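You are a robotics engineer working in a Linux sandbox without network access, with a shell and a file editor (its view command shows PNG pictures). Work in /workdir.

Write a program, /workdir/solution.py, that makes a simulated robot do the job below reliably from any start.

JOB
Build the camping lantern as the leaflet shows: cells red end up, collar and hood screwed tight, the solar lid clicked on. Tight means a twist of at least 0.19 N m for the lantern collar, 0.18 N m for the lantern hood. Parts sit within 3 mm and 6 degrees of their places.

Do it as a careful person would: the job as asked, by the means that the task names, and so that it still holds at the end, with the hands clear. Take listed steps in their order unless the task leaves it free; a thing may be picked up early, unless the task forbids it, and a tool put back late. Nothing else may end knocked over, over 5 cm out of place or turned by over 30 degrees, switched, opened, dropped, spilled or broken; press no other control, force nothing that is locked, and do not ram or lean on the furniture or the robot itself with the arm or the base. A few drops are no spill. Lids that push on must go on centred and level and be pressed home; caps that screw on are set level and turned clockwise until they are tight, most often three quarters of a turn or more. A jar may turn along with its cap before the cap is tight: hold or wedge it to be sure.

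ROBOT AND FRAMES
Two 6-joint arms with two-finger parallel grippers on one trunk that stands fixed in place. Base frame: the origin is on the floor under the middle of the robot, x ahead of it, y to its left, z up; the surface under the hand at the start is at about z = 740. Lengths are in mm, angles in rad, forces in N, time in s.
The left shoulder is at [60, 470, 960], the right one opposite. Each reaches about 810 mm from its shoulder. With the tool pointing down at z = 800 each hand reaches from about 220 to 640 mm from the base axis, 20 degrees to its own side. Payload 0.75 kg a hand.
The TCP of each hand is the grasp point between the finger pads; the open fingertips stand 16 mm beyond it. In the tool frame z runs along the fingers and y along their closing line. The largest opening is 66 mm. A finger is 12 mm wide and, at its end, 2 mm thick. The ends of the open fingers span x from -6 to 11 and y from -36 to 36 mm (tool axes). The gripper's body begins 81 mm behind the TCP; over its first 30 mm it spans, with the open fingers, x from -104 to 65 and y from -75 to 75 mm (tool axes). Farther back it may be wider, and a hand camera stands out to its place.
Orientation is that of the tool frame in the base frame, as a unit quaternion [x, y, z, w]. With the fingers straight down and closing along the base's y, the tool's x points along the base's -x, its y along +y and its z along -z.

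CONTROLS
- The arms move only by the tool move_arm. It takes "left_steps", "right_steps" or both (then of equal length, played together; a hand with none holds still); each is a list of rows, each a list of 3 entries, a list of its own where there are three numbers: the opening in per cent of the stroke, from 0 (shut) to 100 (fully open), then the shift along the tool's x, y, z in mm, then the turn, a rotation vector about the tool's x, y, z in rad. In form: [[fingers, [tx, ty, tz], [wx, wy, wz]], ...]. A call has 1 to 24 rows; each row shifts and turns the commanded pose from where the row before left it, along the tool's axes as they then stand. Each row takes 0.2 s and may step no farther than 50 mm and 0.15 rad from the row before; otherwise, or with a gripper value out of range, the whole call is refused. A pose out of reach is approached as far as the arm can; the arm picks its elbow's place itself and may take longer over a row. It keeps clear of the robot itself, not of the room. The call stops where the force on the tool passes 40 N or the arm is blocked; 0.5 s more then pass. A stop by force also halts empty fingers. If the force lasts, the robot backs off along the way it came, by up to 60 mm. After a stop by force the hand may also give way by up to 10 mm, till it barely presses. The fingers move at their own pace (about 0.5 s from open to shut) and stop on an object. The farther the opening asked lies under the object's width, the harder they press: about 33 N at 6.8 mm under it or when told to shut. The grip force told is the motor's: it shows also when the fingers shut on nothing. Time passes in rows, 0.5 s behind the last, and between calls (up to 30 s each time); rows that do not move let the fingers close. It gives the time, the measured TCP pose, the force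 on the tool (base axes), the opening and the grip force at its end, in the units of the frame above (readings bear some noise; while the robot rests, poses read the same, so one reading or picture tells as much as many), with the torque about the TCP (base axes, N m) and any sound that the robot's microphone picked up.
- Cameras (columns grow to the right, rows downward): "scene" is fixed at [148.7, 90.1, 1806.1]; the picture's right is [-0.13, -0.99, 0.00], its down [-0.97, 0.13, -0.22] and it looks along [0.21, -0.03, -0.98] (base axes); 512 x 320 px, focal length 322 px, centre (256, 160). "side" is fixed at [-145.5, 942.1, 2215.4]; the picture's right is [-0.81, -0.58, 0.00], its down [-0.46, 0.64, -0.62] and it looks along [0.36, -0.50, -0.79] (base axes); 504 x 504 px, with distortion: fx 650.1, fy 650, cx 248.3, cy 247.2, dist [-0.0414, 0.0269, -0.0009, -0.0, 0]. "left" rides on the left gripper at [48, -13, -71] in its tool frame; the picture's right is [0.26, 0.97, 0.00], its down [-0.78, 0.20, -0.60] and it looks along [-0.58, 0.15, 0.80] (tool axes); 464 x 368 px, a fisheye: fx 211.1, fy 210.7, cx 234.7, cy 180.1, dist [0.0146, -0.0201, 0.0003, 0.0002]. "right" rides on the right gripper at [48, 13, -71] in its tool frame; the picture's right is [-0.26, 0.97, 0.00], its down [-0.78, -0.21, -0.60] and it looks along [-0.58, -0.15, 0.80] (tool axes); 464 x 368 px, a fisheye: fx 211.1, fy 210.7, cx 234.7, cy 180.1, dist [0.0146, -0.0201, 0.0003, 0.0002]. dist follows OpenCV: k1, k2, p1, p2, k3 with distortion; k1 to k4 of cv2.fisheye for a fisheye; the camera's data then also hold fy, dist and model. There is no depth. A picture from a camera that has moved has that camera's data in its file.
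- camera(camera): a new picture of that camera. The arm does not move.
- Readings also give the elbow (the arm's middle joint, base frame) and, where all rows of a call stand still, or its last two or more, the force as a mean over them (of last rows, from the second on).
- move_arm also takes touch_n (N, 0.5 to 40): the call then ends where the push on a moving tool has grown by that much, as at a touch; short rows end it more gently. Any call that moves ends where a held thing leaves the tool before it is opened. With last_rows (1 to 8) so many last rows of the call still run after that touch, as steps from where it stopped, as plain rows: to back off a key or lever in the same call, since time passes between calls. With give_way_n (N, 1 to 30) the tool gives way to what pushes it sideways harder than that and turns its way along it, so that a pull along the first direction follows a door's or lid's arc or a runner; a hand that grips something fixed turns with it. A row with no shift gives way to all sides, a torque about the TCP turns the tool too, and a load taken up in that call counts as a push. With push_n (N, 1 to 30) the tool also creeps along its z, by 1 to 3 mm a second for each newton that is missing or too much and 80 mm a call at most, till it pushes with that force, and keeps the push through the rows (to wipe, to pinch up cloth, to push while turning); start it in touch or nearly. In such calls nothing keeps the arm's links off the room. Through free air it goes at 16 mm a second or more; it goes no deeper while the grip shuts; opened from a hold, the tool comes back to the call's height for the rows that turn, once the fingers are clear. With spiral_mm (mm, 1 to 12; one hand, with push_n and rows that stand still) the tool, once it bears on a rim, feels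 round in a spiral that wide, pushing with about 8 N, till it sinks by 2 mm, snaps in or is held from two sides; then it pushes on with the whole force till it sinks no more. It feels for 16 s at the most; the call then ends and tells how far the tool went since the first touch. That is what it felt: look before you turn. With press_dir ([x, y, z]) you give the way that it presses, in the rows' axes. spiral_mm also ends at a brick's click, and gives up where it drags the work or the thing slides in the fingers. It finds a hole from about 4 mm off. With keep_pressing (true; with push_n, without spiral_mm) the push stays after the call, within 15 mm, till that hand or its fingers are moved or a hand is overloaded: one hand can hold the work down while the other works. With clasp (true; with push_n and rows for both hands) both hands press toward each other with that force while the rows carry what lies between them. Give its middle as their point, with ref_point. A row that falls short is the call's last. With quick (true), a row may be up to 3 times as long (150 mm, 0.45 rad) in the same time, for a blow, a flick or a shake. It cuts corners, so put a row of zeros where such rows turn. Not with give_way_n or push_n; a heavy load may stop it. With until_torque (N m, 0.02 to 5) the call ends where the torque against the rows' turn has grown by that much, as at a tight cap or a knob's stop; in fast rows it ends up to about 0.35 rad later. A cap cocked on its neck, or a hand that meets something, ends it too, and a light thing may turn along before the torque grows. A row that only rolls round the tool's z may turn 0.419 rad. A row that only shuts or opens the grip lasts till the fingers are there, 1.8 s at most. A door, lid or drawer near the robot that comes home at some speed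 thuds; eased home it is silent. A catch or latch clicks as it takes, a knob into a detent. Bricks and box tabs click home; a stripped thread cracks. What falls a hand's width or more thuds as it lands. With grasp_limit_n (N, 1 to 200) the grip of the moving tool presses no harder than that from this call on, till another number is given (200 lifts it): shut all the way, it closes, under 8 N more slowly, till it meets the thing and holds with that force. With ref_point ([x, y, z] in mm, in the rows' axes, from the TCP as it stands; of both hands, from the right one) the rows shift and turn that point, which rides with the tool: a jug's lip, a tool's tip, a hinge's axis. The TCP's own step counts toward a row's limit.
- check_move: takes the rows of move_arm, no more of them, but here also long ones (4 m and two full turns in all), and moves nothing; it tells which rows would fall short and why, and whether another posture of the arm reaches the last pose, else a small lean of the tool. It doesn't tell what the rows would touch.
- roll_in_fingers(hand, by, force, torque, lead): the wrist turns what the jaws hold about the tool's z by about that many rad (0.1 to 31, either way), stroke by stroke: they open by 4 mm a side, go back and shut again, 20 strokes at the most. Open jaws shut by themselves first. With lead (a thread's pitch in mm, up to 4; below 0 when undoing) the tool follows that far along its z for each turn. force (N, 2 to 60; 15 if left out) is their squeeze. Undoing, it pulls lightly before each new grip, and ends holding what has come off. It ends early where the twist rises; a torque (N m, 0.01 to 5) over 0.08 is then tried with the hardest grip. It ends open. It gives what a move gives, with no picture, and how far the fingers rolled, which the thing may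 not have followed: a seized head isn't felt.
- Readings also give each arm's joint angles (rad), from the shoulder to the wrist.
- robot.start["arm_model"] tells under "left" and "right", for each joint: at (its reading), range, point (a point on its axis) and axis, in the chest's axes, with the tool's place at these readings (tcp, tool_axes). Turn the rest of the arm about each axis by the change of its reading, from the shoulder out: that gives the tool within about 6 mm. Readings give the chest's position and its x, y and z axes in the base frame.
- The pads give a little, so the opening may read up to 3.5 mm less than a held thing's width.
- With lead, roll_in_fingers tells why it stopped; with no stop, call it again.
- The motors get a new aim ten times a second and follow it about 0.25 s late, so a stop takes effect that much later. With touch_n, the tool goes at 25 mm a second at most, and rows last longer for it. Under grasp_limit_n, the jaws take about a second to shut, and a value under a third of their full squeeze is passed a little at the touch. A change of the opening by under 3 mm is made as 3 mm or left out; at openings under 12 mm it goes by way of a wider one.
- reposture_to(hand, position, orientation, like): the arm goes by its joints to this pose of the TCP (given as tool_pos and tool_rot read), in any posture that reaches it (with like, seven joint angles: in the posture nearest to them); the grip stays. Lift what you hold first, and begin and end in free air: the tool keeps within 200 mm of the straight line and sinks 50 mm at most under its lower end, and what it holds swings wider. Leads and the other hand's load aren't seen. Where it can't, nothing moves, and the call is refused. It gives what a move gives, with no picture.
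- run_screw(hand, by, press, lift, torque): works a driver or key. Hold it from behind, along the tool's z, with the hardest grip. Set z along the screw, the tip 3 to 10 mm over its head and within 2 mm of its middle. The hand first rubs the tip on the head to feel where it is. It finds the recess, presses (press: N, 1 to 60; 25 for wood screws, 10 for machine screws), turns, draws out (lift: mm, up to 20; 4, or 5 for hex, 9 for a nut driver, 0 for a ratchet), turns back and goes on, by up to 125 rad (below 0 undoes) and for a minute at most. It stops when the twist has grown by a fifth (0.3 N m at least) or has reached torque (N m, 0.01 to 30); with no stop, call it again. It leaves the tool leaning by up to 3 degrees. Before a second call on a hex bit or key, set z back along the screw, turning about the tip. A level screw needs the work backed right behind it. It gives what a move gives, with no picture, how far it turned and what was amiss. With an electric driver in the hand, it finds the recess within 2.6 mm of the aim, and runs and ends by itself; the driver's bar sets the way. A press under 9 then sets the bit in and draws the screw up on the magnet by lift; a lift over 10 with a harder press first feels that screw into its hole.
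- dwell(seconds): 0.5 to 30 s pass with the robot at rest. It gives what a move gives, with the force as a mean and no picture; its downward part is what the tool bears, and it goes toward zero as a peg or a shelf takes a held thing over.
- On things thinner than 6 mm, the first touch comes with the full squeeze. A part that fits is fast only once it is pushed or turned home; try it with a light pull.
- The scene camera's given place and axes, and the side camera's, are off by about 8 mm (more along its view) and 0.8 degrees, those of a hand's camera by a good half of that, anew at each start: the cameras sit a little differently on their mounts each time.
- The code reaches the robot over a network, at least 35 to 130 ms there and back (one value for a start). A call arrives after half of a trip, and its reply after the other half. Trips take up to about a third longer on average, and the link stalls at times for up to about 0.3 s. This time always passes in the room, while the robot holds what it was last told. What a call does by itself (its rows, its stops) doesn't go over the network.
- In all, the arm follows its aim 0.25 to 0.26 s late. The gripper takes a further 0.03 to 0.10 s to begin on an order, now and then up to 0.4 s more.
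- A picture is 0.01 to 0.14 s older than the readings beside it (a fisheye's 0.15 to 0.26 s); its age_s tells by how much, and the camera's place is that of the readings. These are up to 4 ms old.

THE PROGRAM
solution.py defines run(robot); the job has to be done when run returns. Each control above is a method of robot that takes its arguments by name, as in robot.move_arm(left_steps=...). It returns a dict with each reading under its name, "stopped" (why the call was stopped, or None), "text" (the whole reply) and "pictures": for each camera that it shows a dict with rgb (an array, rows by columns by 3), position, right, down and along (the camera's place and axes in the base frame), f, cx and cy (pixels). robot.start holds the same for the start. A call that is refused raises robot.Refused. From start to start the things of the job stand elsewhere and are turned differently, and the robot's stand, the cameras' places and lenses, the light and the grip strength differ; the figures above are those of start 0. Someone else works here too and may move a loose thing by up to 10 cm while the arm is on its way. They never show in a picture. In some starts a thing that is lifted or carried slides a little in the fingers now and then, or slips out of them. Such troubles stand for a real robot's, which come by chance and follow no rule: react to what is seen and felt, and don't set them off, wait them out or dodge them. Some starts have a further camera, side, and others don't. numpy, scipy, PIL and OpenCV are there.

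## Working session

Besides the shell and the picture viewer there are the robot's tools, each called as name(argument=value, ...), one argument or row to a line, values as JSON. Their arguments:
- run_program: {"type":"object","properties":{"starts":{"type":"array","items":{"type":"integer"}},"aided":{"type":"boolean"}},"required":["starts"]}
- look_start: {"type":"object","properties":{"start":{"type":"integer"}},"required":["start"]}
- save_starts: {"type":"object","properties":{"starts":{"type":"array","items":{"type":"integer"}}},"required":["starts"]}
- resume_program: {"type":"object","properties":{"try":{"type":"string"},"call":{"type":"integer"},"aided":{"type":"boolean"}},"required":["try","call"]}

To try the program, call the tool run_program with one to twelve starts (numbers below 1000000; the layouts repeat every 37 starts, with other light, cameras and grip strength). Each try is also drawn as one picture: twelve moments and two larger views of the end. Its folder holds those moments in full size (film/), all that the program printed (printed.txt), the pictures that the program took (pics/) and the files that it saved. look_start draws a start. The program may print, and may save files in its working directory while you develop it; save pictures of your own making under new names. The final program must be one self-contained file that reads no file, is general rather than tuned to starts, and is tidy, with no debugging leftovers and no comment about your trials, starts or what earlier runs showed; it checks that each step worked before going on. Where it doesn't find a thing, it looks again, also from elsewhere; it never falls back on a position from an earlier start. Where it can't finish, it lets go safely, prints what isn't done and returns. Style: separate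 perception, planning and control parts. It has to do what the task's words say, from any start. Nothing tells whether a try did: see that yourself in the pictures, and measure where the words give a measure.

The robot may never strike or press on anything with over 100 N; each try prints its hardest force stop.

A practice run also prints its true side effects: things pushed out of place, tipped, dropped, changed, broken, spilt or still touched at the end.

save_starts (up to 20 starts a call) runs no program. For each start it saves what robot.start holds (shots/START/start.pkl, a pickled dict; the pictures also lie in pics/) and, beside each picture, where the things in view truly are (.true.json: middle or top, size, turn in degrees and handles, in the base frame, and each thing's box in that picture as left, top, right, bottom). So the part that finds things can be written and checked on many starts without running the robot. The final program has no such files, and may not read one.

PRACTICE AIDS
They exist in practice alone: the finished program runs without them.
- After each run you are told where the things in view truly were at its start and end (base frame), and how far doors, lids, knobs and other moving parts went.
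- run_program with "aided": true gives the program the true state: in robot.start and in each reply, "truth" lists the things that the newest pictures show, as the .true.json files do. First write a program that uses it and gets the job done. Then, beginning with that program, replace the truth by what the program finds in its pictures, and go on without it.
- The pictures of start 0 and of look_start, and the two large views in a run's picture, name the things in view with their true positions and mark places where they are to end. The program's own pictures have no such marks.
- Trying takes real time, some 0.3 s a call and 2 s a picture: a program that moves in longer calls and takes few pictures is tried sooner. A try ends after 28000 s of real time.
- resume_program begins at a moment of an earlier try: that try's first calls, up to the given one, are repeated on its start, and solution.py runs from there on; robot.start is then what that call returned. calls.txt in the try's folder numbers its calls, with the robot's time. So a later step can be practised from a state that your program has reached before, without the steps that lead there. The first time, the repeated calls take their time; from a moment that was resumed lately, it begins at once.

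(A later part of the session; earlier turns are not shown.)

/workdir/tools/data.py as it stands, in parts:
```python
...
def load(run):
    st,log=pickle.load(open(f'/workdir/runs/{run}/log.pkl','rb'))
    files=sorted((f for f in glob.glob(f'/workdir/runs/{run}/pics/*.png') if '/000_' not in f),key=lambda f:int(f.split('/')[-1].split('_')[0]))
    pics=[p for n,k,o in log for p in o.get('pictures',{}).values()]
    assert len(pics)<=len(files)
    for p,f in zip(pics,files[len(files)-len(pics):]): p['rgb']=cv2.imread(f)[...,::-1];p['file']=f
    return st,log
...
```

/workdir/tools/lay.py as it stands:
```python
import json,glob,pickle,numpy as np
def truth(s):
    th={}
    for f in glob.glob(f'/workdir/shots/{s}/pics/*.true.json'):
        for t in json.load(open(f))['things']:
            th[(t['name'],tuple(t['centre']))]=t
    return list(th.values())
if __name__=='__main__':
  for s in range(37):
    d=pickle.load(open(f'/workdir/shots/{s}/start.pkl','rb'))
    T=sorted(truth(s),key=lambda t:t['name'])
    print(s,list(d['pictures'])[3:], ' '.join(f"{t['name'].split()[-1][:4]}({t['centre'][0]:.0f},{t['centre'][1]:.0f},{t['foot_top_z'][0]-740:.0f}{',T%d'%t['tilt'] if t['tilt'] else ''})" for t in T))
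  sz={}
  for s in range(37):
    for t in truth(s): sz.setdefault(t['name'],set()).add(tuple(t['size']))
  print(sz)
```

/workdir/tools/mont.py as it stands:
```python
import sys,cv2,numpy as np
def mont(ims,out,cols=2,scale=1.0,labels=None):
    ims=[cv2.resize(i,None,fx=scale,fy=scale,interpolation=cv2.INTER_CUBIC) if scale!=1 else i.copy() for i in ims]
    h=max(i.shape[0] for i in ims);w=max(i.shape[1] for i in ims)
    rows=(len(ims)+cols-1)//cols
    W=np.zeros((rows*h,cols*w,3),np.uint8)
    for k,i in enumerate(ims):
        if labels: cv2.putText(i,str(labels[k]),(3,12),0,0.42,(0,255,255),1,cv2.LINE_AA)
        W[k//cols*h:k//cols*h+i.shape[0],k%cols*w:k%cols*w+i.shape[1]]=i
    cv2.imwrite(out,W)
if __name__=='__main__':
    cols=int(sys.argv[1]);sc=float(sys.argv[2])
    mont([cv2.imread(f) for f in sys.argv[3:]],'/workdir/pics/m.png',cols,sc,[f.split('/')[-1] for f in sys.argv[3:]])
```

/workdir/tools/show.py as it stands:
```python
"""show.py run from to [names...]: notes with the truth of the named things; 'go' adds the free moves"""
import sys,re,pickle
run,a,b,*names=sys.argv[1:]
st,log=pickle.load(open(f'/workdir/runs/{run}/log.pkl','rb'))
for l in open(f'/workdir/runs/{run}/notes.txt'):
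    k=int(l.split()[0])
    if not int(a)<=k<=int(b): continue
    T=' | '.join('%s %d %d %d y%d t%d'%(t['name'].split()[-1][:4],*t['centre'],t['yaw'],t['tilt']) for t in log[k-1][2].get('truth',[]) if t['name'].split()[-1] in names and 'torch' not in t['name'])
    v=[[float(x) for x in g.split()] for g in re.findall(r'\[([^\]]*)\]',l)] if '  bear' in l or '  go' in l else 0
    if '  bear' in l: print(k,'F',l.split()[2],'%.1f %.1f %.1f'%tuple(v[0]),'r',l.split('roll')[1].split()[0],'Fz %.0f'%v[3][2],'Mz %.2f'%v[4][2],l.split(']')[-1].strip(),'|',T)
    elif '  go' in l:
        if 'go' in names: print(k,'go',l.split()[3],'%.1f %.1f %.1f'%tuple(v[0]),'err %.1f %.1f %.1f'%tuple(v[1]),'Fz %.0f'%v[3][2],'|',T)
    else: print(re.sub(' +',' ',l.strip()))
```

```bash
cd /workdir && python3 tools/show.py 011_start35 660 815 foot hood | grep -v "lantern 0\|TOP" | cut -c1-150
```

```text
662 PECK hood [0. 0.] [ 0.28 -0.66 129.47] [-0.5 -0.6 4.3]
663 F 10.0 296.5 -17.4 889.5 r 2.26 Fz 13 Mz 0.13 56.5 | foot 299 -16 760 y-44 t0 | hood 299 -17 879 y-2 t0
664 F 10.0 296.3 -17.0 889.3 r 1.87 Fz 12 Mz 0.06 56.5 | foot 299 -16 760 y-44 t0 | hood 299 -16 879 y-25 t0
665 F 10.0 296.5 -16.8 889.4 r 1.47 Fz 13 Mz 0.04 56.5 | foot 299 -16 760 y-44 t0 | hood 298 -16 879 y-47 t0
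666 F 10.0 296.2 -16.4 889.3 r 1.09 Fz 12 Mz 0.09 56.5 | foot 298 -16 760 y-44 t0 | hood 298 -15 879 y-69 t0
667 F 10.0 296.2 -16.2 889.4 r 0.70 Fz 14 Mz 0.07 56.5 | foot 298 -16 760 y-45 t0 | hood 298 -15 879 y-92 t1
668 F 10.0 296.3 -16.5 889.4 r 0.31 Fz 12 Mz 0.02 56.4 | foot 298 -16 760 y-45 t0 | hood 298 -15 879 y-114 t1
669 F 10.0 296.2 -16.4 889.2 r -0.08 Fz 12 Mz 0.08 56.4 | foot 298 -16 760 y-46 t0 | hood 298 -15 879 y-136 t1
670 F 10.0 295.8 -17.3 889.0 r -0.47 Fz 12 Mz 0.05 56.4 | foot 298 -16 760 y-46 t0 | hood 298 -16 879 y-159 t0
671 F 10.0 295.5 -17.4 888.9 r -0.86 Fz 12 Mz 0.07 56.4 | foot 298 -16 760 y-46 t0 | hood 298 -16 879 y179 t0
672 F 10.0 295.0 -17.1 888.7 r -1.24 Fz 12 Mz 0.08 56.4 | foot 298 -16 760 y-46 t0 | hood 298 -16 878 y156 t0
673 F 10.0 295.0 -16.9 888.6 r -1.63 Fz 16 Mz 0.07 56.5 | foot 298 -16 760 y-46 t0 | hood 298 -16 878 y134 t0
674 F 10.0 294.9 -16.6 888.3 r -2.02 Fz 14 Mz 0.10 56.5 | foot 298 -16 760 y-46 t0 | hood 298 -15 878 y112 t0
675 F 10.0 295.0 -16.4 888.3 r -2.41 Fz 15 Mz 0.08 56.4 | foot 298 -16 760 y-46 t0 | hood 298 -15 878 y90 t0
676 F 10.0 295.1 -16.3 888.2 r -2.65 Fz 15 Mz 0.07 56.4 | foot 298 -16 760 y-47 t0 | hood 298 -15 878 y76 t0
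677 F 0 295.3 -16.1 888.5 r -2.65 Fz 1 Mz 0.04 56.4 | foot 298 -16 760 y-47 t0 | hood 298 -15 878 y76 t0
699 gap hood 56.3 [ 0.06 0.06 -1.38]
700 F 10.0 296.2 -15.6 887.6 r 2.25 Fz 11 Mz 0.05 56.3 | foot 298 -15 760 y-47 t0 | hood 298 -15 878 y54 t0
701 F 10.0 295.8 -15.7 887.6 r 1.87 Fz 14 Mz 0.06 56.3 | foot 298 -15 760 y-47 t0 | hood 298 -15 878 y32 t0
702 F 10.0 295.4 -15.3 887.4 r 1.47 Fz 12 Mz 0.08 56.3 | foot 298 -15 760 y-47 t0 | hood 297 -14 878 y9 t0
703 F 10.0 295.2 -15.1 887.4 r 1.08 Fz 14 Mz 0.05 56.3 | foot 297 -15 760 y-47 t0 | hood 297 -14 878 y-13 t0
704 F 10.0 295.2 -15.1 887.4 r 0.70 Fz 12 Mz 0.05 56.3 | foot 297 -15 760 y-48 t1 | hood 297 -13 878 y-35 t1
705 F 10.0 294.9 -15.3 887.2 r 0.30 Fz 14 Mz 0.09 56.3 | foot 297 -15 760 y-49 t0 | hood 297 -14 878 y-58 t1
706 F 10.0 294.1 -16.0 887.0 r -0.08 Fz 12 Mz 0.07 55.9 | foot 296 -15 760 y-49 t0 | hood 297 -14 878 y-80 t0
707 F 10.0 293.8 -16.0 886.7 r -0.48 Fz 13 Mz 0.06 55.9 | foot 296 -15 760 y-49 t0 | hood 297 -14 878 y-102 t0
708 F 10.0 293.8 -16.3 886.8 r -0.86 Fz 15 Mz 0.05 55.9 | foot 296 -15 760 y-50 t0 | hood 297 -14 878 y-125 t0
709 F 10.0 293.2 -15.8 886.6 r -1.25 Fz 13 Mz 0.09 55.9 | foot 296 -15 760 y-50 t0 | hood 296 -14 878 y-147 t0
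710 F 10.0 293.3 -15.7 886.4 r -1.63 Fz 14 Mz 0.08 55.5 | foot 296 -15 760 y-50 t0 | hood 296 -14 878 y-169 t0
711 F 10.0 293.4 -15.1 886.1 r -2.03 Fz 13 Mz 0.08 55.5 | foot 296 -15 760 y-50 t0 | hood 296 -14 878 y168 t0
712 F 10.0 293.8 -14.7 885.9 r -2.42 Fz 16 Mz 0.08 55.5 | foot 296 -15 760 y-50 t0 | hood 297 -14 878 y146 t0
713 F 10.0 294.0 -14.8 886.2 r -2.65 Fz 12 Mz 0.05 55.5 | foot 296 -15 760 y-50 t0 | hood 297 -14 878 y133 t0
714 F 0 293.9 -14.7 886.4 r -2.66 Fz -1 Mz 0.00 55.5 | foot 296 -14 760 y-50 t0 | hood 297 -14 878 y133 t0
726 gap hood 55.5 [ 0.67 0.3 -2.36]
727 F 10.0 283.4 -26.9 886.1 r 2.28 Fz 13 Mz 0.09 55.5 | foot 286 -26 760 y-53 t0 | hood 286 -26 878 y107 t0
728 F 10.0 283.4 -26.9 886.0 r 1.90 Fz 12 Mz 0.07 55.5 | foot 286 -26 760 y-54 t0 | hood 286 -26 878 y85 t0
729 F 10.0 283.9 -27.1 885.8 r 1.50 Fz 10 Mz 0.07 55.5 | foot 285 -26 760 y-54 t0 | hood 285 -26 878 y63 t0
730 F 10.0 283.6 -26.9 885.9 r 1.12 Fz 14 Mz 0.05 55.5 | foot 285 -26 760 y-54 t0 | hood 285 -26 877 y41 t0
731 F 10.0 283.7 -26.8 885.9 r 0.73 Fz 15 Mz 0.09 55.5 | foot 285 -26 760 y-54 t0 | hood 285 -25 878 y19 t0
732 F 10.0 284.1 -26.9 885.7 r 0.33 Fz 16 Mz 0.10 55.5 | foot 285 -26 760 y-54 t0 | hood 286 -25 878 y-4 t0
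733 F 10.0 284.1 -27.2 885.7 r -0.05 Fz 14 Mz 0.06 55.5 | foot 285 -26 760 y-55 t0 | hood 286 -25 878 y-26 t1
734 F 10.0 284.1 -27.2 885.8 r -0.45 Fz 11 Mz 0.06 55.5 | foot 285 -26 760 y-55 t1 | hood 286 -25 878 y-49 t1
735 F 10.0 283.3 -28.1 885.7 r -0.84 Fz 14 Mz 0.08 55.5 | foot 285 -26 760 y-55 t0 | hood 286 -26 877 y-71 t1
736 F 10.0 282.5 -27.8 885.3 r -1.22 Fz 14 Mz 0.08 55.5 | foot 285 -26 760 y-55 t0 | hood 285 -26 877 y-93 t0
737 F 10.0 282.3 -27.5 885.1 r -1.61 Fz 12 Mz 0.08 55.5 | foot 285 -26 760 y-55 t0 | hood 285 -26 877 y-115 t0
738 F 10.0 282.1 -27.1 885.2 r -2.00 Fz 14 Mz 0.07 55.5 | foot 285 -26 760 y-56 t0 | hood 285 -26 877 y-138 t0
739 F 10.0 281.9 -26.3 885.2 r -2.39 Fz 16 Mz 0.12 55.4 | foot 285 -26 760 y-56 t0 | hood 285 -25 877 y-160 t0
740 F 10.0 282.1 -26.3 885.2 r -2.62 Fz 15 Mz 0.10 55.4 | foot 285 -26 760 y-56 t0 | hood 285 -25 877 y-173 t0
741 F 0 282.1 -25.6 886.2 r -2.62 Fz -3 Mz -0.01 55.4 | foot 285 -25 761 y-56 t0 | hood 285 -25 878 y-173 t0
759 gap hood 56.4 [-0.38 -0.19 0.7 ]
760 F 10.0 272.3 -38.3 888.4 r 2.28 Fz 15 Mz 0.10 56.4 | foot 275 -37 760 y-53 t0 | hood 275 -37 877 y168 t0
761 F 10.0 271.7 -37.8 888.2 r 1.89 Fz 12 Mz 0.06 56.4 | foot 275 -37 760 y-53 t0 | hood 274 -36 877 y146 t0
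762 F 10.0 271.3 -37.5 888.2 r 1.50 Fz 16 Mz 0.03 56.4 | foot 275 -37 760 y-54 t0 | hood 274 -36 877 y123 t0
763 F 10.0 271.1 -36.8 888.5 r 1.11 Fz 13 Mz 0.07 56.4 | foot 274 -37 760 y-55 t1 | hood 274 -36 877 y101 t1
764 F 10.0 271.6 -36.5 888.5 r 0.72 Fz 13 Mz 0.07 56.4 | foot 274 -37 760 y-56 t1 | hood 274 -35 877 y78 t1
765 F 10.0 271.7 -36.3 888.3 r 0.33 Fz 15 Mz 0.04 56.4 | foot 274 -37 760 y-56 t1 | hood 274 -35 877 y56 t1
766 F 10.0 272.1 -36.8 888.2 r -0.06 Fz 14 Mz 0.09 56.4 | foot 274 -37 760 y-57 t1 | hood 275 -36 877 y34 t1
767 F 10.0 271.9 -37.4 888.0 r -0.45 Fz 13 Mz 0.09 56.4 | foot 273 -36 760 y-57 t0 | hood 274 -36 877 y11 t1
768 F 10.0 271.7 -37.4 887.9 r -0.84 Fz 11 Mz 0.07 56.3 | foot 273 -36 760 y-57 t0 | hood 274 -36 877 y-11 t0
769 F 10.0 271.2 -37.3 887.6 r -1.23 Fz 15 Mz 0.05 56.3 | foot 273 -36 760 y-57 t0 | hood 273 -36 877 y-34 t0
770 F 10.0 271.0 -36.9 887.6 r -1.61 Fz 16 Mz 0.13 56.3 | foot 273 -36 760 y-58 t0 | hood 273 -36 876 y-55 t0
771 F 10.0 270.8 -36.8 887.5 r -2.00 Fz 13 Mz 0.11 56.3 | foot 273 -36 760 y-58 t0 | hood 273 -35 877 y-78 t0
772 F 10.0 271.0 -36.5 887.4 r -2.40 Fz 14 Mz 0.08 56.4 | foot 273 -36 760 y-58 t0 | hood 273 -35 877 y-100 t1
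773 F 10.0 271.0 -36.7 887.4 r -2.63 Fz 13 Mz 0.06 56.4 | foot 273 -36 760 y-59 t0 | hood 273 -35 877 y-114 t1
774 F 0 271.0 -36.5 887.6 r -2.63 Fz -0 Mz -0.01 56.4 | foot 273 -36 760 y-59 t0 | hood 273 -35 877 y-114 t1
787 gap hood 56.4 [-0.26 0.04 -0.01]
788 F 10.0 270.5 -37.3 886.9 r 2.26 Fz 13 Mz 0.07 56.4 | foot 273 -36 760 y-59 t0 | hood 273 -36 876 y-135 t0
789 F 10.0 270.4 -37.2 886.8 r 1.87 Fz 13 Mz 0.05 56.4 | foot 273 -36 760 y-59 t0 | hood 272 -36 876 y-158 t0
790 F 10.0 269.9 -37.1 886.8 r 1.48 Fz 16 Mz 0.07 56.4 | foot 273 -36 760 y-59 t0 | hood 272 -36 876 y180 t0
791 F 10.0 269.8 -37.1 886.5 r 1.09 Fz 14 Mz 0.09 56.3 | foot 272 -36 760 y-59 t0 | hood 272 -36 876 y157 t0
792 F 10.0 269.7 -36.9 886.4 r 0.70 Fz 14 Mz 0.10 56.4 | foot 272 -36 760 y-60 t0 | hood 272 -36 876 y135 t0
793 F 10.0 269.9 -37.0 886.3 r 0.31 Fz 12 Mz 0.07 56.4 | foot 272 -36 760 y-60 t0 | hood 272 -36 876 y113 t0
794 F 10.0 270.4 -37.5 886.1 r -0.08 Fz 17 Mz 0.09 56.4 | foot 272 -36 760 y-60 t0 | hood 272 -36 876 y91 t0
795 F 10.0 270.0 -37.3 886.1 r -0.47 Fz 14 Mz 0.07 56.3 | foot 272 -36 760 y-60 t0 | hood 272 -36 876 y68 t0
796 F 10.0 270.0 -37.5 886.0 r -0.86 Fz 14 Mz 0.06 56.3 | foot 272 -36 760 y-60 t0 | hood 272 -36 876 y46 t0
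797 F 10.0 269.3 -37.6 885.9 r -1.25 Fz 17 Mz 0.14 56.3 | foot 272 -36 760 y-60 t0 | hood 272 -36 876 y24 t0
798 F 10.0 268.5 -37.0 885.9 r -1.64 Fz 17 Mz 0.19 56.3 | foot 272 -36 760 y-62 t0 | hood 271 -35 876 y1 t0
799 F 11.5 267.8 -37.0 885.9 r -1.72 Fz 17 Mz 0.12 56.3 | foot 271 -36 760 y-64 t0 | hood 270 -36 876 y-3 t0
800 F 13.0 267.2 -37.6 885.7 r -1.80 Fz 20 Mz 0.25 56.4 | foot 270 -36 760 y-65 t0 | hood 270 -36 876 y-7 t0
801 F 14.5 267.0 -37.3 885.7 r -1.88 Fz 20 Mz 0.30 56.4 | foot 270 -36 760 y-65 t0 | hood 270 -36 876 y-12 t0
802 F 16.0 267.0 -37.2 885.5 r -1.96 Fz 19 Mz 0.27 56.4 | foot 270 -36 760 y-66 t0 | hood 269 -36 876 y-17 t0
803 F 17.5 266.9 -37.0 885.6 r -2.04 Fz 21 Mz 0.29 56.4 | foot 270 -36 760 y-67 t0 | hood 269 -36 876 y-21 t0
804 F 19.0 266.6 -37.0 885.0 r -2.12 Fz 23 Mz 0.18 56.3 | foot 269 -36 760 y-68 t0 | hood 269 -36 876 y-26 t0
805 F 19 266.4 -38.1 884.8 r -2.19 Fz 24 Mz 0.26 55.9 | foot 269 -36 760 y-68 t0 | hood 269 -37 876 y-30 t0
806 F 19 266.5 -38.0 884.8 r -2.27 Fz 22 Mz 0.30 55.8 | foot 270 -36 760 y-69 t0 | hood 269 -36 876 y-34 t0
807 F 19 266.5 -37.9 884.7 r -2.35 Fz 21 Mz 0.32 55.8 | foot 269 -36 760 y-70 t0 | hood 269 -36 876 y-39 t0
808 F 19 266.4 -37.8 884.6 r -2.43 Fz 22 Mz 0.36 55.8 | foot 269 -36 760 y-70 t0 | hood 269 -36 876 y-43 t0
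809 F 19 266.4 -37.5 884.5 r -2.51 Fz 25 Mz 0.36 55.8 | foot 269 -36 760 y-71 t0 | hood 269 -36 876 y-48 t0
810 F 0 266.4 -37.2 884.8 r -2.52 Fz 1 Mz -0.04 55.8 | foot 269 -36 760 y-71 t0 | hood 269 -36 876 y-48 t0
```

```bash
cd /workdir && for s in 7 13 35; do echo == $s; grep -E "SOUND|PECK|SETBACK|FORGET|FOUND|CLICK" runs/011_start$s/notes.txt | cut -c1-120; done; python3 tools/show.py 011_start35 836 872 foot lid go | cut -c1-150
```

```text
== 7
170 PECK cell [0. 0.] [ 0.78 -0.56 19.25] [ 2.  -2.5  0.2]
217 PECK cell [0. 0.] [-0.09 -0.38 19.61] [ 0.7 -0.7  0.9]
262 PECK cell [0. 0.] [-0.05 -0.89 19.48] [ 0.4 -1.1  0.7]
293 PECK collar [0. 0.] [ 0.51 -1.11 35.27] [ 1.5 -1.3  4.6]
419 PECK tower [0. 0.] [ 0.49 -0.98 67.61] [ 2.  -2.2  8.6]
467 PECK globe [0. 0.] [-0.17 -0.13 61.25] [0.7 1.3 7. ]
504 PECK cone [0. 0.] [ -0.05   0.5  111.72] [ 1.7  3.8 10.1]
537 PECK hood [0. 0.] [ -0.2   -0.3  129.48] [-0.3 -0.4  2.5]
759 PECK lid [0. 0.] [  0.    -0.54 142.8 ] [-0.6  1.   6.7]
761 SOUND heard: snap
765 CLICK False
790 CLICK2 False
== 13
178 PECK cell [0. 0.] [ 0.57  0.83 19.91] [0.3 0.  2.3]
216 PECK cell [0. 0.] [ 0.3  -0.13 20.18] [-0.5  3.3  1.1]
248 PECK cell [0. 0.] [ 0.76  0.11 38.3 ] [ 1.3 -0.1  6.5]
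262 PECK cell [-0.2  0. ] [-0.28  0.62 20.23] [0.1 0.1 1.3]
296 PECK collar [0. 0.] [-0.07 -0.13 35.73] [-0.5 -2.4  4.3]
443 PECK tower [0. 0.] [ 0.16 -0.03 67.93] [-1.1 -2.7  4.9]
488 PECK globe [0. 0.] [-0.22  0.58 61.29] [0.5 2.6 5.4]
531 PECK cone [0. 0.] [  0.54   1.18 111.61] [0.6 2.5 9.7]
567 PECK hood [0. 0.] [  0.05  -0.67 130.2 ] [2.4 4.1 2.5]
752 PECK lid [0. 0.] [  0.62   0.53 142.71] [0.3 1.8 7.1]
754 SOUND heard: snap
758 CLICK False
781 CLICK2 False
== 35
176 PECK cell [0. 0.] [-0.26  0.35 17.9 ] [0.1 1.  1.3]
214 PECK cell [0. 0.] [ 0.07  0.01 18.95] [-0.5  0.7  0.8]
296 PECK cell [0. 0.] [-0.61  0.26 18.78] [-1.1  2.2  1.3]
333 PECK collar [0. 0.] [-0.39  0.2  35.09] [-2.2  3.9  3.5]
465 PECK tower [0. 0.] [ 0.47 -0.75 67.73] [ 0.  -0.5  4.7]
551 PECK globe [0. 0.] [ 0.08 -0.79 61.04] [ 0.7 -1.9  7.5]
586 PECK cone [0. 0.] [  1.08   1.35 123.76] [0.6 1.8 8.7]
595 PECK cone [0. 0.] [  0.28  -0.01 111.51] [ 0.4 -0.6  8.6]
662 PECK hood [0. 0.] [  0.28  -0.66 129.47] [-0.5 -0.6  4.3]
839 PECK lid [0. 0.] [  0.87   1.49 142.51] [0.8 1.6 8.9]
841 SOUND heard: snap
845 CLICK False
867 CLICK2 False
836 go 1 274.7 -22.4 904.2 err -0.2 -0.4 -0.8 Fz 1 | foot 275 -20 760 y-69 t0 | lid 275 -21 891 y-50 t1
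837 go 1 274.2 -22.3 900.7 err -0.4 0.1 -1.3 Fz 0 | foot 275 -20 760 y-69 t0 | lid 275 -21 887 y-50 t1
838 go 1 274.6 -21.6 900.4 err 0.4 0.0 0.6 Fz 1 | foot 275 -20 760 y-69 t0 | lid 275 -20 887 y-50 t1
839 go 1 275.3 -20.6 900.0 err 1.6 -0.1 2.5 Fz 9 | foot 275 -20 760 y-69 t0 | lid 276 -19 887 y-50 t1
839 PECK lid [0. 0.] [ 0.87 1.49 142.51] [0.8 1.6 8.9]
840 F 6 275.1 -21.1 900.0 r 1.66 Fz 11 Mz 0.02 51.4 | foot 275 -20 760 y-69 t0 | lid 275 -20 887 y-50 t1
841 SOUND heard: snap
841 F 9 274.4 -21.8 899.2 r 1.66 Fz 11 Mz 0.00 51.4 | foot 275 -20 760 y-69 t0 | lid 275 -20 886 y-50 t0
842 F 12 274.4 -21.8 899.1 r 1.66 Fz 16 Mz 0.00 51.4 | foot 275 -20 760 y-69 t0 | lid 275 -20 886 y-50 t0
843 F 15 274.3 -21.8 899.0 r 1.66 Fz 19 Mz 0.03 51.4 | foot 275 -20 760 y-69 t0 | lid 275 -20 886 y-50 t0
844 F 18 274.2 -21.8 899.0 r 1.66 Fz 22 Mz 0.01 51.4 | foot 275 -20 760 y-69 t0 | lid 275 -20 886 y-50 t0
845 F 0 274.2 -21.8 899.1 r 1.66 Fz 2 Mz 0.01 51.4 | foot 275 -20 760 y-69 t0 | lid 275 -20 886 y-50 t0
845 CLICK False
846 F 0 274.1 -21.8 899.1 r 1.66 Fz -1 Mz 0.03 51.4 | foot 275 -20 760 y-69 t0 | lid 275 -20 886 y-50 t0
848 go 4 273.4 -23.4 924.5 err -1.5 0.0 -1.0 Fz -1 | foot 275 -20 760 y-69 t0 | lid 275 -20 886 y-49 t0
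851 lantern 0.74 243 [-0.21 0.28 0.4 -0. 0. 0.08] [272.66 -20.6 740.04]
851 TOP lid 0.76 115 [ -0.25 0.14 141.38] 141.43
853 go 1 274.4 -21.2 914.2 err 0.4 0.2 0.7 Fz 0 | foot 275 -20 760 y-69 t0 | lid 275 -20 886 y-49 t0
854 go 1 274.5 -21.2 912.0 err 0.4 0.2 0.4 Fz 1 | foot 275 -20 760 y-69 t0 | lid 275 -20 886 y-49 t0
855 go 1 274.7 -21.3 908.7 err 0.4 -0.0 -0.1 Fz 1 | foot 275 -20 760 y-69 t0 | lid 275 -20 886 y-49 t0
856 go 1 274.7 -21.0 907.4 err 0.7 0.1 1.2 Fz 4 | foot 275 -20 760 y-69 t0 | lid 275 -20 886 y-49 t0
857 go 1 275.1 -20.4 907.4 err 1.4 0.0 3.9 Fz 9 | foot 275 -20 760 y-69 t0 | lid 275 -19 886 y-49 t0
858 F 6 275.1 -20.6 907.4 r 1.66 Fz 10 Mz 0.03 0.0 | foot 275 -20 760 y-69 t0 | lid 275 -20 886 y-49 t0
859 F 9 274.6 -21.3 907.2 r 1.66 Fz 15 Mz -0.02 0.0 | foot 275 -20 760 y-69 t0 | lid 275 -20 886 y-49 t0
860 F 12 274.5 -21.5 907.2 r 1.66 Fz 15 Mz 0.00 0.0 | foot 275 -20 760 y-69 t0 | lid 274 -20 886 y-49 t0
861 F 15 274.6 -21.7 907.1 r 1.66 Fz 17 Mz 0.03 0.0 | foot 275 -20 760 y-69 t0 | lid 274 -20 886 y-49 t0
862 F 18 274.5 -21.7 907.1 r 1.66 Fz 21 Mz -0.05 0.0 | foot 275 -20 760 y-69 t0 | lid 274 -20 886 y-50 t0
863 F 21 274.5 -21.6 907.0 r 1.66 Fz 25 Mz 0.02 0.0 | foot 275 -20 760 y-69 t0 | lid 274 -20 886 y-50 t0
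864 F 24 274.4 -21.7 907.0 r 1.66 Fz 28 Mz -0.01 0.0 | foot 275 -20 760 y-69 t0 | lid 274 -20 886 y-50 t0
865 F 27 274.4 -21.7 907.0 r 1.66 Fz 31 Mz 0.03 0.0 | foot 275 -20 760 y-69 t0 | lid 274 -20 886 y-50 t0
866 F 30 274.5 -21.7 907.0 r 1.66 Fz 33 Mz 0.00 0.0 | foot 275 -20 760 y-69 t0 | lid 274 -20 886 y-50 t0
867 F 0 274.6 -21.5 907.3 r 1.66 Fz 2 Mz -0.07 0.0 | foot 275 -20 760 y-69 t0 | lid 275 -20 886 y-50 t0
867 CLICK2 False
868 go 3 274.3 -21.9 924.5 err -0.5 0.1 -1.1 Fz -3 | foot 275 -20 760 y-69 t0 | lid 275 -20 886 y-50 t0
871 lantern 0.73 244 [ 0.18 -0.07 0.21 0. -0. -0.02] [272.84 -20.67 740.25]
871 TOP lid 0.78 115 [ -0.39 0.25 141.74] 141.99
872 go 17 299.7 -421.4 1022.4 err -0.6 -1.3 2.4 Fz -2 | foot 275 -20 760 y-69 t0 | lid 275 -20 886 y-50 t0
```

```bash
cd /workdir && cat > tools/calls.py <<'E'
"""calls.py run from to names: every call with pose, gap and truth"""
import sys,pickle,numpy as np
run,a,b,*names=sys.argv[1:]
st,log=pickle.load(open(f'/workdir/runs/{run}/log.pkl','rb'))
side='left'
for k,(n,kw,o) in enumerate(log,1):
    for s in('left','right'):
        if s+'_steps' in kw: side=s
    if not int(a)<=k<=int(b) or n=='camera': continue
    T=' | '.join('%s %d %d %d y%d t%d'%(t['name'].split()[-1][:4],*t['centre'],t['yaw'],t['tilt']) for t in o.get('truth',[]) if t['name'].split()[-1] in names and 'torch' not in t['name'])
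    rows=kw.get(side+'_steps',[[0]])
    print(k,n[:4],side[0],len(rows),'op%.0f'%(rows[-1][0]*.66),o[side+'_tool_pos'],'F',o[side+'_ft_force'],'gap',o[side+'_finger_gap'],o[side+'_finger_force'],'|',T)
E
python3 tools/calls.py 011_start35 713 720 foot hood; python3 tools/calls.py 011_start35 740 747 foot hood;python3 tools/calls.py 011_start35 773 780 foot hood;  python3 tools/calls.py 011_start35 809 814 foot hood
```

```text
713 move l 3 op0 [293.7, -23.3, 884.3] F [-0.4, 1.3, 12.3] gap 55.5 29.9 | foot 296 -15 760 y-50 t0 | hood 297 -14 878 y133 t0
714 move l 1 op0 [293.7, -23.3, 884.5] F [-2.0, 1.4, -0.6] gap 55.5 29.9 | foot 296 -14 760 y-50 t0 | hood 297 -14 878 y133 t0
715 move l 12 op66 [294.0, -23.5, 884.7] F [0.1, 1.9, -1.2] gap 66.0 0.6 | foot 293 -18 760 y-49 t0 | hood 294 -17 878 y133 t0
716 move l 5 op66 [293.8, -22.8, 914.0] F [0.6, -1.3, -3.4] gap 65.9 0.1 | foot 285 -26 760 y-53 t0 | hood 285 -26 878 y130 t0
717 move l 24 op66 [295.3, -22.9, 915.6] F [0.7, -1.5, -0.9] gap 65.9 0.1 | foot 285 -26 760 y-53 t0 | hood 285 -26 878 y130 t0
718 move l 21 op66 [294.1, -21.3, 916.6] F [-0.8, 1.2, -2.5] gap 65.9 0.0 | foot 285 -26 760 y-53 t0 | hood 285 -26 878 y130 t0
719 dwel l 1 op0 [294.1, -21.4, 916.9] F [-0.7, 1.8, -1.3] gap 65.9 0.0 | foot 285 -26 760 y-53 t0 | hood 285 -26 878 y130 t0
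740 move l 3 op0 [281.6, -35.0, 883.2] F [2.7, -1.5, 15.0] gap 55.4 32.2 | foot 285 -26 760 y-56 t0 | hood 285 -25 877 y-173 t0
741 move l 1 op0 [281.7, -34.3, 884.3] F [-2.5, 5.3, -2.6] gap 55.4 32.3 | foot 285 -25 761 y-56 t0 | hood 285 -25 878 y-173 t0
742 move l 12 op66 [282.4, -36.2, 885.4] F [-0.1, -0.6, -1.0] gap 66.0 0.0 | foot 279 -33 761 y-54 t2 | hood 282 -30 878 y-171 t2
743 move l 4 op66 [282.6, -36.3, 918.3] F [0.7, -0.8, -2.0] gap 66.0 0.1 | foot 275 -37 760 y-53 t0 | hood 275 -37 877 y-170 t0
744 move l 24 op66 [283.4, -35.6, 917.8] F [0.6, -2.5, -0.9] gap 66.0 0.1 | foot 275 -37 760 y-53 t0 | hood 275 -37 877 y-170 t0
745 move l 20 op66 [282.8, -34.9, 919.1] F [-0.2, 2.3, -1.8] gap 66.0 0.1 | foot 275 -37 760 y-53 t0 | hood 275 -37 877 y-170 t0
746 dwel l 1 op0 [282.8, -34.9, 919.4] F [-0.7, 2.4, -1.6] gap 66.0 0.1 | foot 275 -37 760 y-53 t0 | hood 275 -37 877 y-170 t0
773 move l 3 op0 [270.3, -45.2, 885.5] F [-0.9, 2.2, 12.8] gap 56.4 32.7 | foot 273 -36 760 y-59 t0 | hood 273 -35 877 y-114 t1
774 move l 1 op0 [270.2, -45.1, 885.6] F [-0.5, 0.6, -0.1] gap 56.4 33.4 | foot 273 -36 760 y-59 t0 | hood 273 -35 877 y-114 t1
775 move l 12 op66 [269.8, -45.1, 885.7] F [-0.7, 2.3, -0.5] gap 66.0 0.0 | foot 273 -36 760 y-59 t0 | hood 273 -36 876 y-114 t0
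776 move l 4 op66 [268.5, -42.0, 913.6] F [0.5, 0.1, -1.9] gap 66.0 0.0 | foot 273 -36 760 y-59 t0 | hood 273 -36 876 y-114 t0
777 move l 24 op66 [269.6, -42.2, 918.7] F [-1.1, 5.8, -0.9] gap 66.0 0.0 | foot 273 -36 760 y-59 t0 | hood 273 -36 876 y-114 t0
778 move l 20 op66 [270.8, -45.5, 921.2] F [0.0, 0.1, 0.4] gap 66.0 0.1 | foot 273 -36 760 y-59 t0 | hood 273 -36 876 y-114 t0
779 dwel l 1 op0 [270.8, -45.8, 921.1] F [0.9, -1.7, 0.7] gap 66.0 0.1 | foot 273 -36 760 y-59 t0 | hood 273 -36 876 y-114 t0
809 move l 1 op0 [265.6, -46.2, 882.3] F [1.3, -1.4, 24.6] gap 55.8 31.0 | foot 269 -36 760 y-71 t0 | hood 269 -36 876 y-48 t0
810 move l 1 op0 [265.6, -45.9, 882.6] F [1.6, -0.8, 1.3] gap 55.8 31.0 | foot 269 -36 760 y-71 t0 | hood 269 -36 876 y-48 t0
811 move l 12 op66 [264.5, -44.7, 882.7] F [0.0, 1.2, -1.5] gap 65.7 0.1 | foot 271 -31 760 y-71 t0 | hood 271 -31 876 y-48 t0
812 move l 4 op66 [264.0, -43.8, 909.2] F [0.4, 0.4, -2.0] gap 65.7 0.0 | foot 275 -20 760 y-69 t0 | hood 275 -20 876 y-46 t0
813 dwel l 1 op0 [264.1, -44.0, 909.8] F [-0.2, 0.2, -1.9] gap 65.7 0.0 | foot 275 -20 760 y-69 t0 | hood 275 -20 876 y-46 t0
```

```bash
cd /workdir
cat tools/data.py; python3 tools/calls.py 011_start35 175 182 foot cell; for s in 7 13; do python3 tools/show.py 011_start$s 0 2000 | grep -E "gap|TOP|locate" | cut -c1-100; done | awk '{printf "%s\n",$0}' | grep -E "gap hood|gap collar|TOP cell|TOP cone|TOP lid|locate (tower|lid)"
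```

```text
import sys; sys.path[:0]=['/workdir/src','/workdir/tools']
import pickle,glob,time,os
os.environ['OMP_NUM_THREADS']='1';os.environ['OPENBLAS_NUM_THREADS']='1'
from f_control import *
from lay import truth
from mont import mont
cv2.setNumThreads(1)
np.set_printoptions(suppress=True,linewidth=200,precision=2)
STARTS=[13, 24, 33, 12, 7, 31, 23, 35, 34, 16, 28, 4]
def load(run):
    st,log=pickle.load(open(f'/workdir/runs/{run}/log.pkl','rb'))
    files=sorted((f for f in glob.glob(f'/workdir/runs/{run}/pics/*.png') if '/000_' not in f),key=lambda f:int(f.split('/')[-1].split('_')[0]))
    pics=[p for n,k,o in log for p in o.get('pictures',{}).values()]
    assert len(pics)<=len(files)
    for p,f in zip(pics,files[len(files)-len(pics):]): p['rgb']=cv2.imread(f)[...,::-1];p['file']=f
    return st,log
def views(run,mount=True):
    st,log=load(run)
    class R: start=st
    A={s:Arm(R,s) for s in SIDES};V=[]
    for k,(name,kw,o) in enumerate(log):
        if name=='camera':
            a=A[kw['camera']];a.read(last);V.append(View(o['pictures'][a.side],a.model,a.q,a.gap));V[-1].k=k+1;V[-1].side=a.side
        else: last=o
    if mount:
      for s in SIDES: fit_mount(A[s].model,[v for v in V if v.side==s][:4])
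    for v in V: v.place()
    return A,V
def true_things(s):
    return [Thing(t['name'].split()[-1],Pose([*t['centre'][:2],t['foot_top_z'][0]],rot(UP*t['yaw']*DEG))) for t in truth(s%37) if t['name'].split()[-1] in SHAPES and 'torch' not in t['name'] and not t['tilt']]
def crop(v,ts,n=200,h=None,others=()):
    ts=ts if isinstance(ts,list) else [ts];t=ts[0]
    uv=v.project(t.middle);h=(h or max(t.shape.radius*1.9,36))*211/norm(v.pose.p-t.middle);s=n/(2*h)
    A=np.array([[s,0,n/2-s*uv[0]],[0,s,n/2-s*uv[1]]]);im=cv2.warpAffine(v.rgb.clip(0,255).astype(np.uint8)[...,::-1],A,(n,n),flags=cv2.INTER_CUBIC)
    for t in ts:
        P,px,nr,f=v.edges_of(t,[*ts,*others],2)
        for u,ff in zip(v.project(P),f): cv2.circle(im,tuple((A@np.r_[u,1]).round().astype(int).tolist()),0 if n<250 else 1,(255,0,255) if ff else (255,0,0),-1)
    return im
def calibrated(s):
    _,err,G=[r for r in pickle.load(open('/workdir/tools/cal007.pkl','rb')) if r[0]==s][0]
    A,V=views(f'007_start{s}')
    for k,e in zip(SIDES,err): A[k].model.errors=e
    for v in V: v.place()
    return A,V,G
175 move l 1 op0 [307.4, -16.8, 803.1] F [1.1, -0.5, 0.4] gap 12.7 32.9 | foot 306 -18 760 y-27 t0 | cell 664 411 765 y-69 t0 | cell 312 238 765 y-170 t0 | cell 312 -5 790 y147 t1
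176 move l 1 op0 [307.1, -16.5, 797.5] F [0.1, 1.0, 1.3] gap 12.7 33.4 | foot 306 -18 760 y-26 t0 | cell 664 411 765 y-69 t0 | cell 312 238 765 y-170 t0 | cell 312 -5 784 y147 t0
177 move l 1 op0 [307.5, -16.6, 796.8] F [0.5, -1.5, -0.4] gap 12.7 32.2 | foot 306 -18 760 y-26 t0 | cell 664 411 765 y-69 t0 | cell 312 238 765 y-170 t0 | cell 312 -5 784 y147 t1
178 move l 12 op24 [307.4, -16.2, 796.9] F [1.8, -2.0, -1.5] gap 24.0 0.1 | foot 306 -18 760 y-26 t0 | cell 664 411 765 y-69 t0 | cell 312 238 765 y-170 t0 | cell 312 -5 769 y146 t0
179 move l 6 op24 [307.2, -15.0, 835.7] F [0.4, -0.7, -1.7] gap 24.0 0.0 | foot 306 -18 760 y-26 t0 | cell 664 411 765 y-69 t0 | cell 312 238 765 y-170 t0 | cell 312 -5 769 y146 t0
180 move l 4 op66 [307.7, -17.5, 838.7] F [1.5, -3.8, -0.9] gap 65.9 0.0 | foot 306 -18 760 y-26 t0 | cell 664 411 765 y-69 t0 | cell 312 238 765 y-170 t0 | cell 312 -5 769 y146 t0
181 dwel l 1 op0 [307.8, -17.5, 838.9] F [1.1, -3.0, -1.7] gap 65.9 0.1 | foot 306 -18 760 y-26 t0 | cell 664 411 765 y-69 t0 | cell 312 238 765 y-170 t0 | cell 312 -5 769 y146 t0
176 TOP cell 0.57 40 [14.29 0.09 2.95] 2.75
223 TOP cell 0.57 30 [-6.63 11.38 2.26] 2.27
268 TOP cell 0.65 37 [ -7.16 -13.25 1.12] 1.26
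277 gap collar 57.0 [-0.38 -0.07 -0.1 ]
328 gap collar 56.6 [-0.3 -0.02 0.16]
357 gap collar 56.3 [ 0.15 -0.13 -0.21]
372 locate tower 0.82866865 0.92 [0.18 0.07 0.15]
510 TOP cone 0.96 81 [ -0.06 -0.07 108.69] 108.32
522 gap hood 56.3 [ 0.5 -0.09 0.43]
570 gap hood 56.3 [-0.25 -0.33 0.38]
600 gap hood 56.6 [-0.44 -0.01 1.11]
630 gap hood 57.0 [ 0.5 -0.09 -1.65]
660 gap hood 57.0 [ 0.29 0.35 -0.74]
697 gap hood 56.6 [-0.07 0.07 0.81]
710 locate lid 0.81560284 0.82 [-0.24 0.19 0.67]
739 locate lid 0.7593985 0.76 [ 1.86 -0.09 0.6 ]
771 TOP lid 0.9 116 [ 0.38 -0.3 141.93] 142.54
794 TOP lid 0.9 115 [ 0.52 -0.38 142.37] 142.98
184 TOP cell 0.54 39 [13.32 0.39 2.71] 2.42
222 TOP cell 0.58 31 [-7.12 11.65 0.11] 0.18
268 TOP cell 0.52 29 [ -5.32 -12.71 2.93] 3.14
278 gap collar 56.1 [2.05 0.29 1.27]
332 gap collar 55.8 [-0.41 0.19 -0.32]
360 gap collar 56.6 [-0.1 0.05 -0.03]
375 locate tower 0.77674997 0.98 [0.3 0.36 0.1 ]
405 locate tower 0.9036709 1.0 [0.35 0.03 0.08]
537 TOP cone 0.56 80 [ 0.14 -0.4 109.69] 109.69
547 gap hood 56.3 [-0.24 -0.08 -1.23]
597 gap hood 56.3 [-0. 0.1 -0.32]
626 gap hood 56.3 [-0.08 0.08 0.19]
653 gap hood 56.3 [ 0.32 -0.08 -0.12]
680 gap hood 56.6 [0.11 0.43 0.11]
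715 locate lid 0.7007874 0.7 [-0.35 0.91 0.49]
764 TOP lid 0.71 116 [ 0.05 0.21 141.47] 141.94
785 TOP lid 0.74 116 [ 0.08 0.35 141.74] 141.99
```

```bash
cd /workdir && ls runs/011_start35 runs/011_start35/pics | head -20; du -sh runs; df -h /workdir | tail -1; python3 - <<'E'
import pickle
st,log=pickle.load(open('/workdir/runs/011_start35/log.pkl','rb'))
print(log[840][2]['text'][:100], '...', log[840][2]['text'][-200:]); print([k for k in log[840][2]]); print(log[850][0], log[850][2].keys(), log[850][2].get('text'))
E
```

```text
runs/011_start35:
calls.txt
film
film.png
log.pkl
notes.txt
pics
printed.txt
solution.py

runs/011_start35/pics:
000_left.json
000_left.png
000_right.json
000_right.png
000_scene.json
000_scene.png
000_side.json
000_side.png
006_left.json
790M	runs
/dev/vda        252G  2.5G   79G   3% /
time_s: 1022.9
left_tool_pos: [306.6, 423.4, 1017.2]
left_tool_rot: [0.03, 0.999, 0.033, 0.031]
left ... , -280.0, 1182.1]
right joints allow a turn about the tool's z of: [1.396, -4.712]
chest position: [-0.1, 0.1, 960.0]
chest axes: [[1.0, 0.0, 0.0001], [0.0, 1.0, 0.0], [-0.0001, 0.0, 1.0]]
heard: snap
['stopped', 'text', 'time_s', 'left_tool_pos', 'left_tool_rot', 'left_ft_force', 'left_moment', 'left_finger_gap', 'left_finger_force', 'left_joint angles', 'left_elbow', 'right_tool_pos', 'right_tool_rot', 'right_ft_force', 'right_moment', 'right_finger_gap', 'right_finger_force', 'right_joint angles', 'right_elbow', "right joints allow a turn about the tool's z of", 'chest position', 'chest axes', 'heard', 'truth', 'pictures']
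camera dict_keys(['stopped', 'text', 'taken', 'truth', 'pictures']) taken
```

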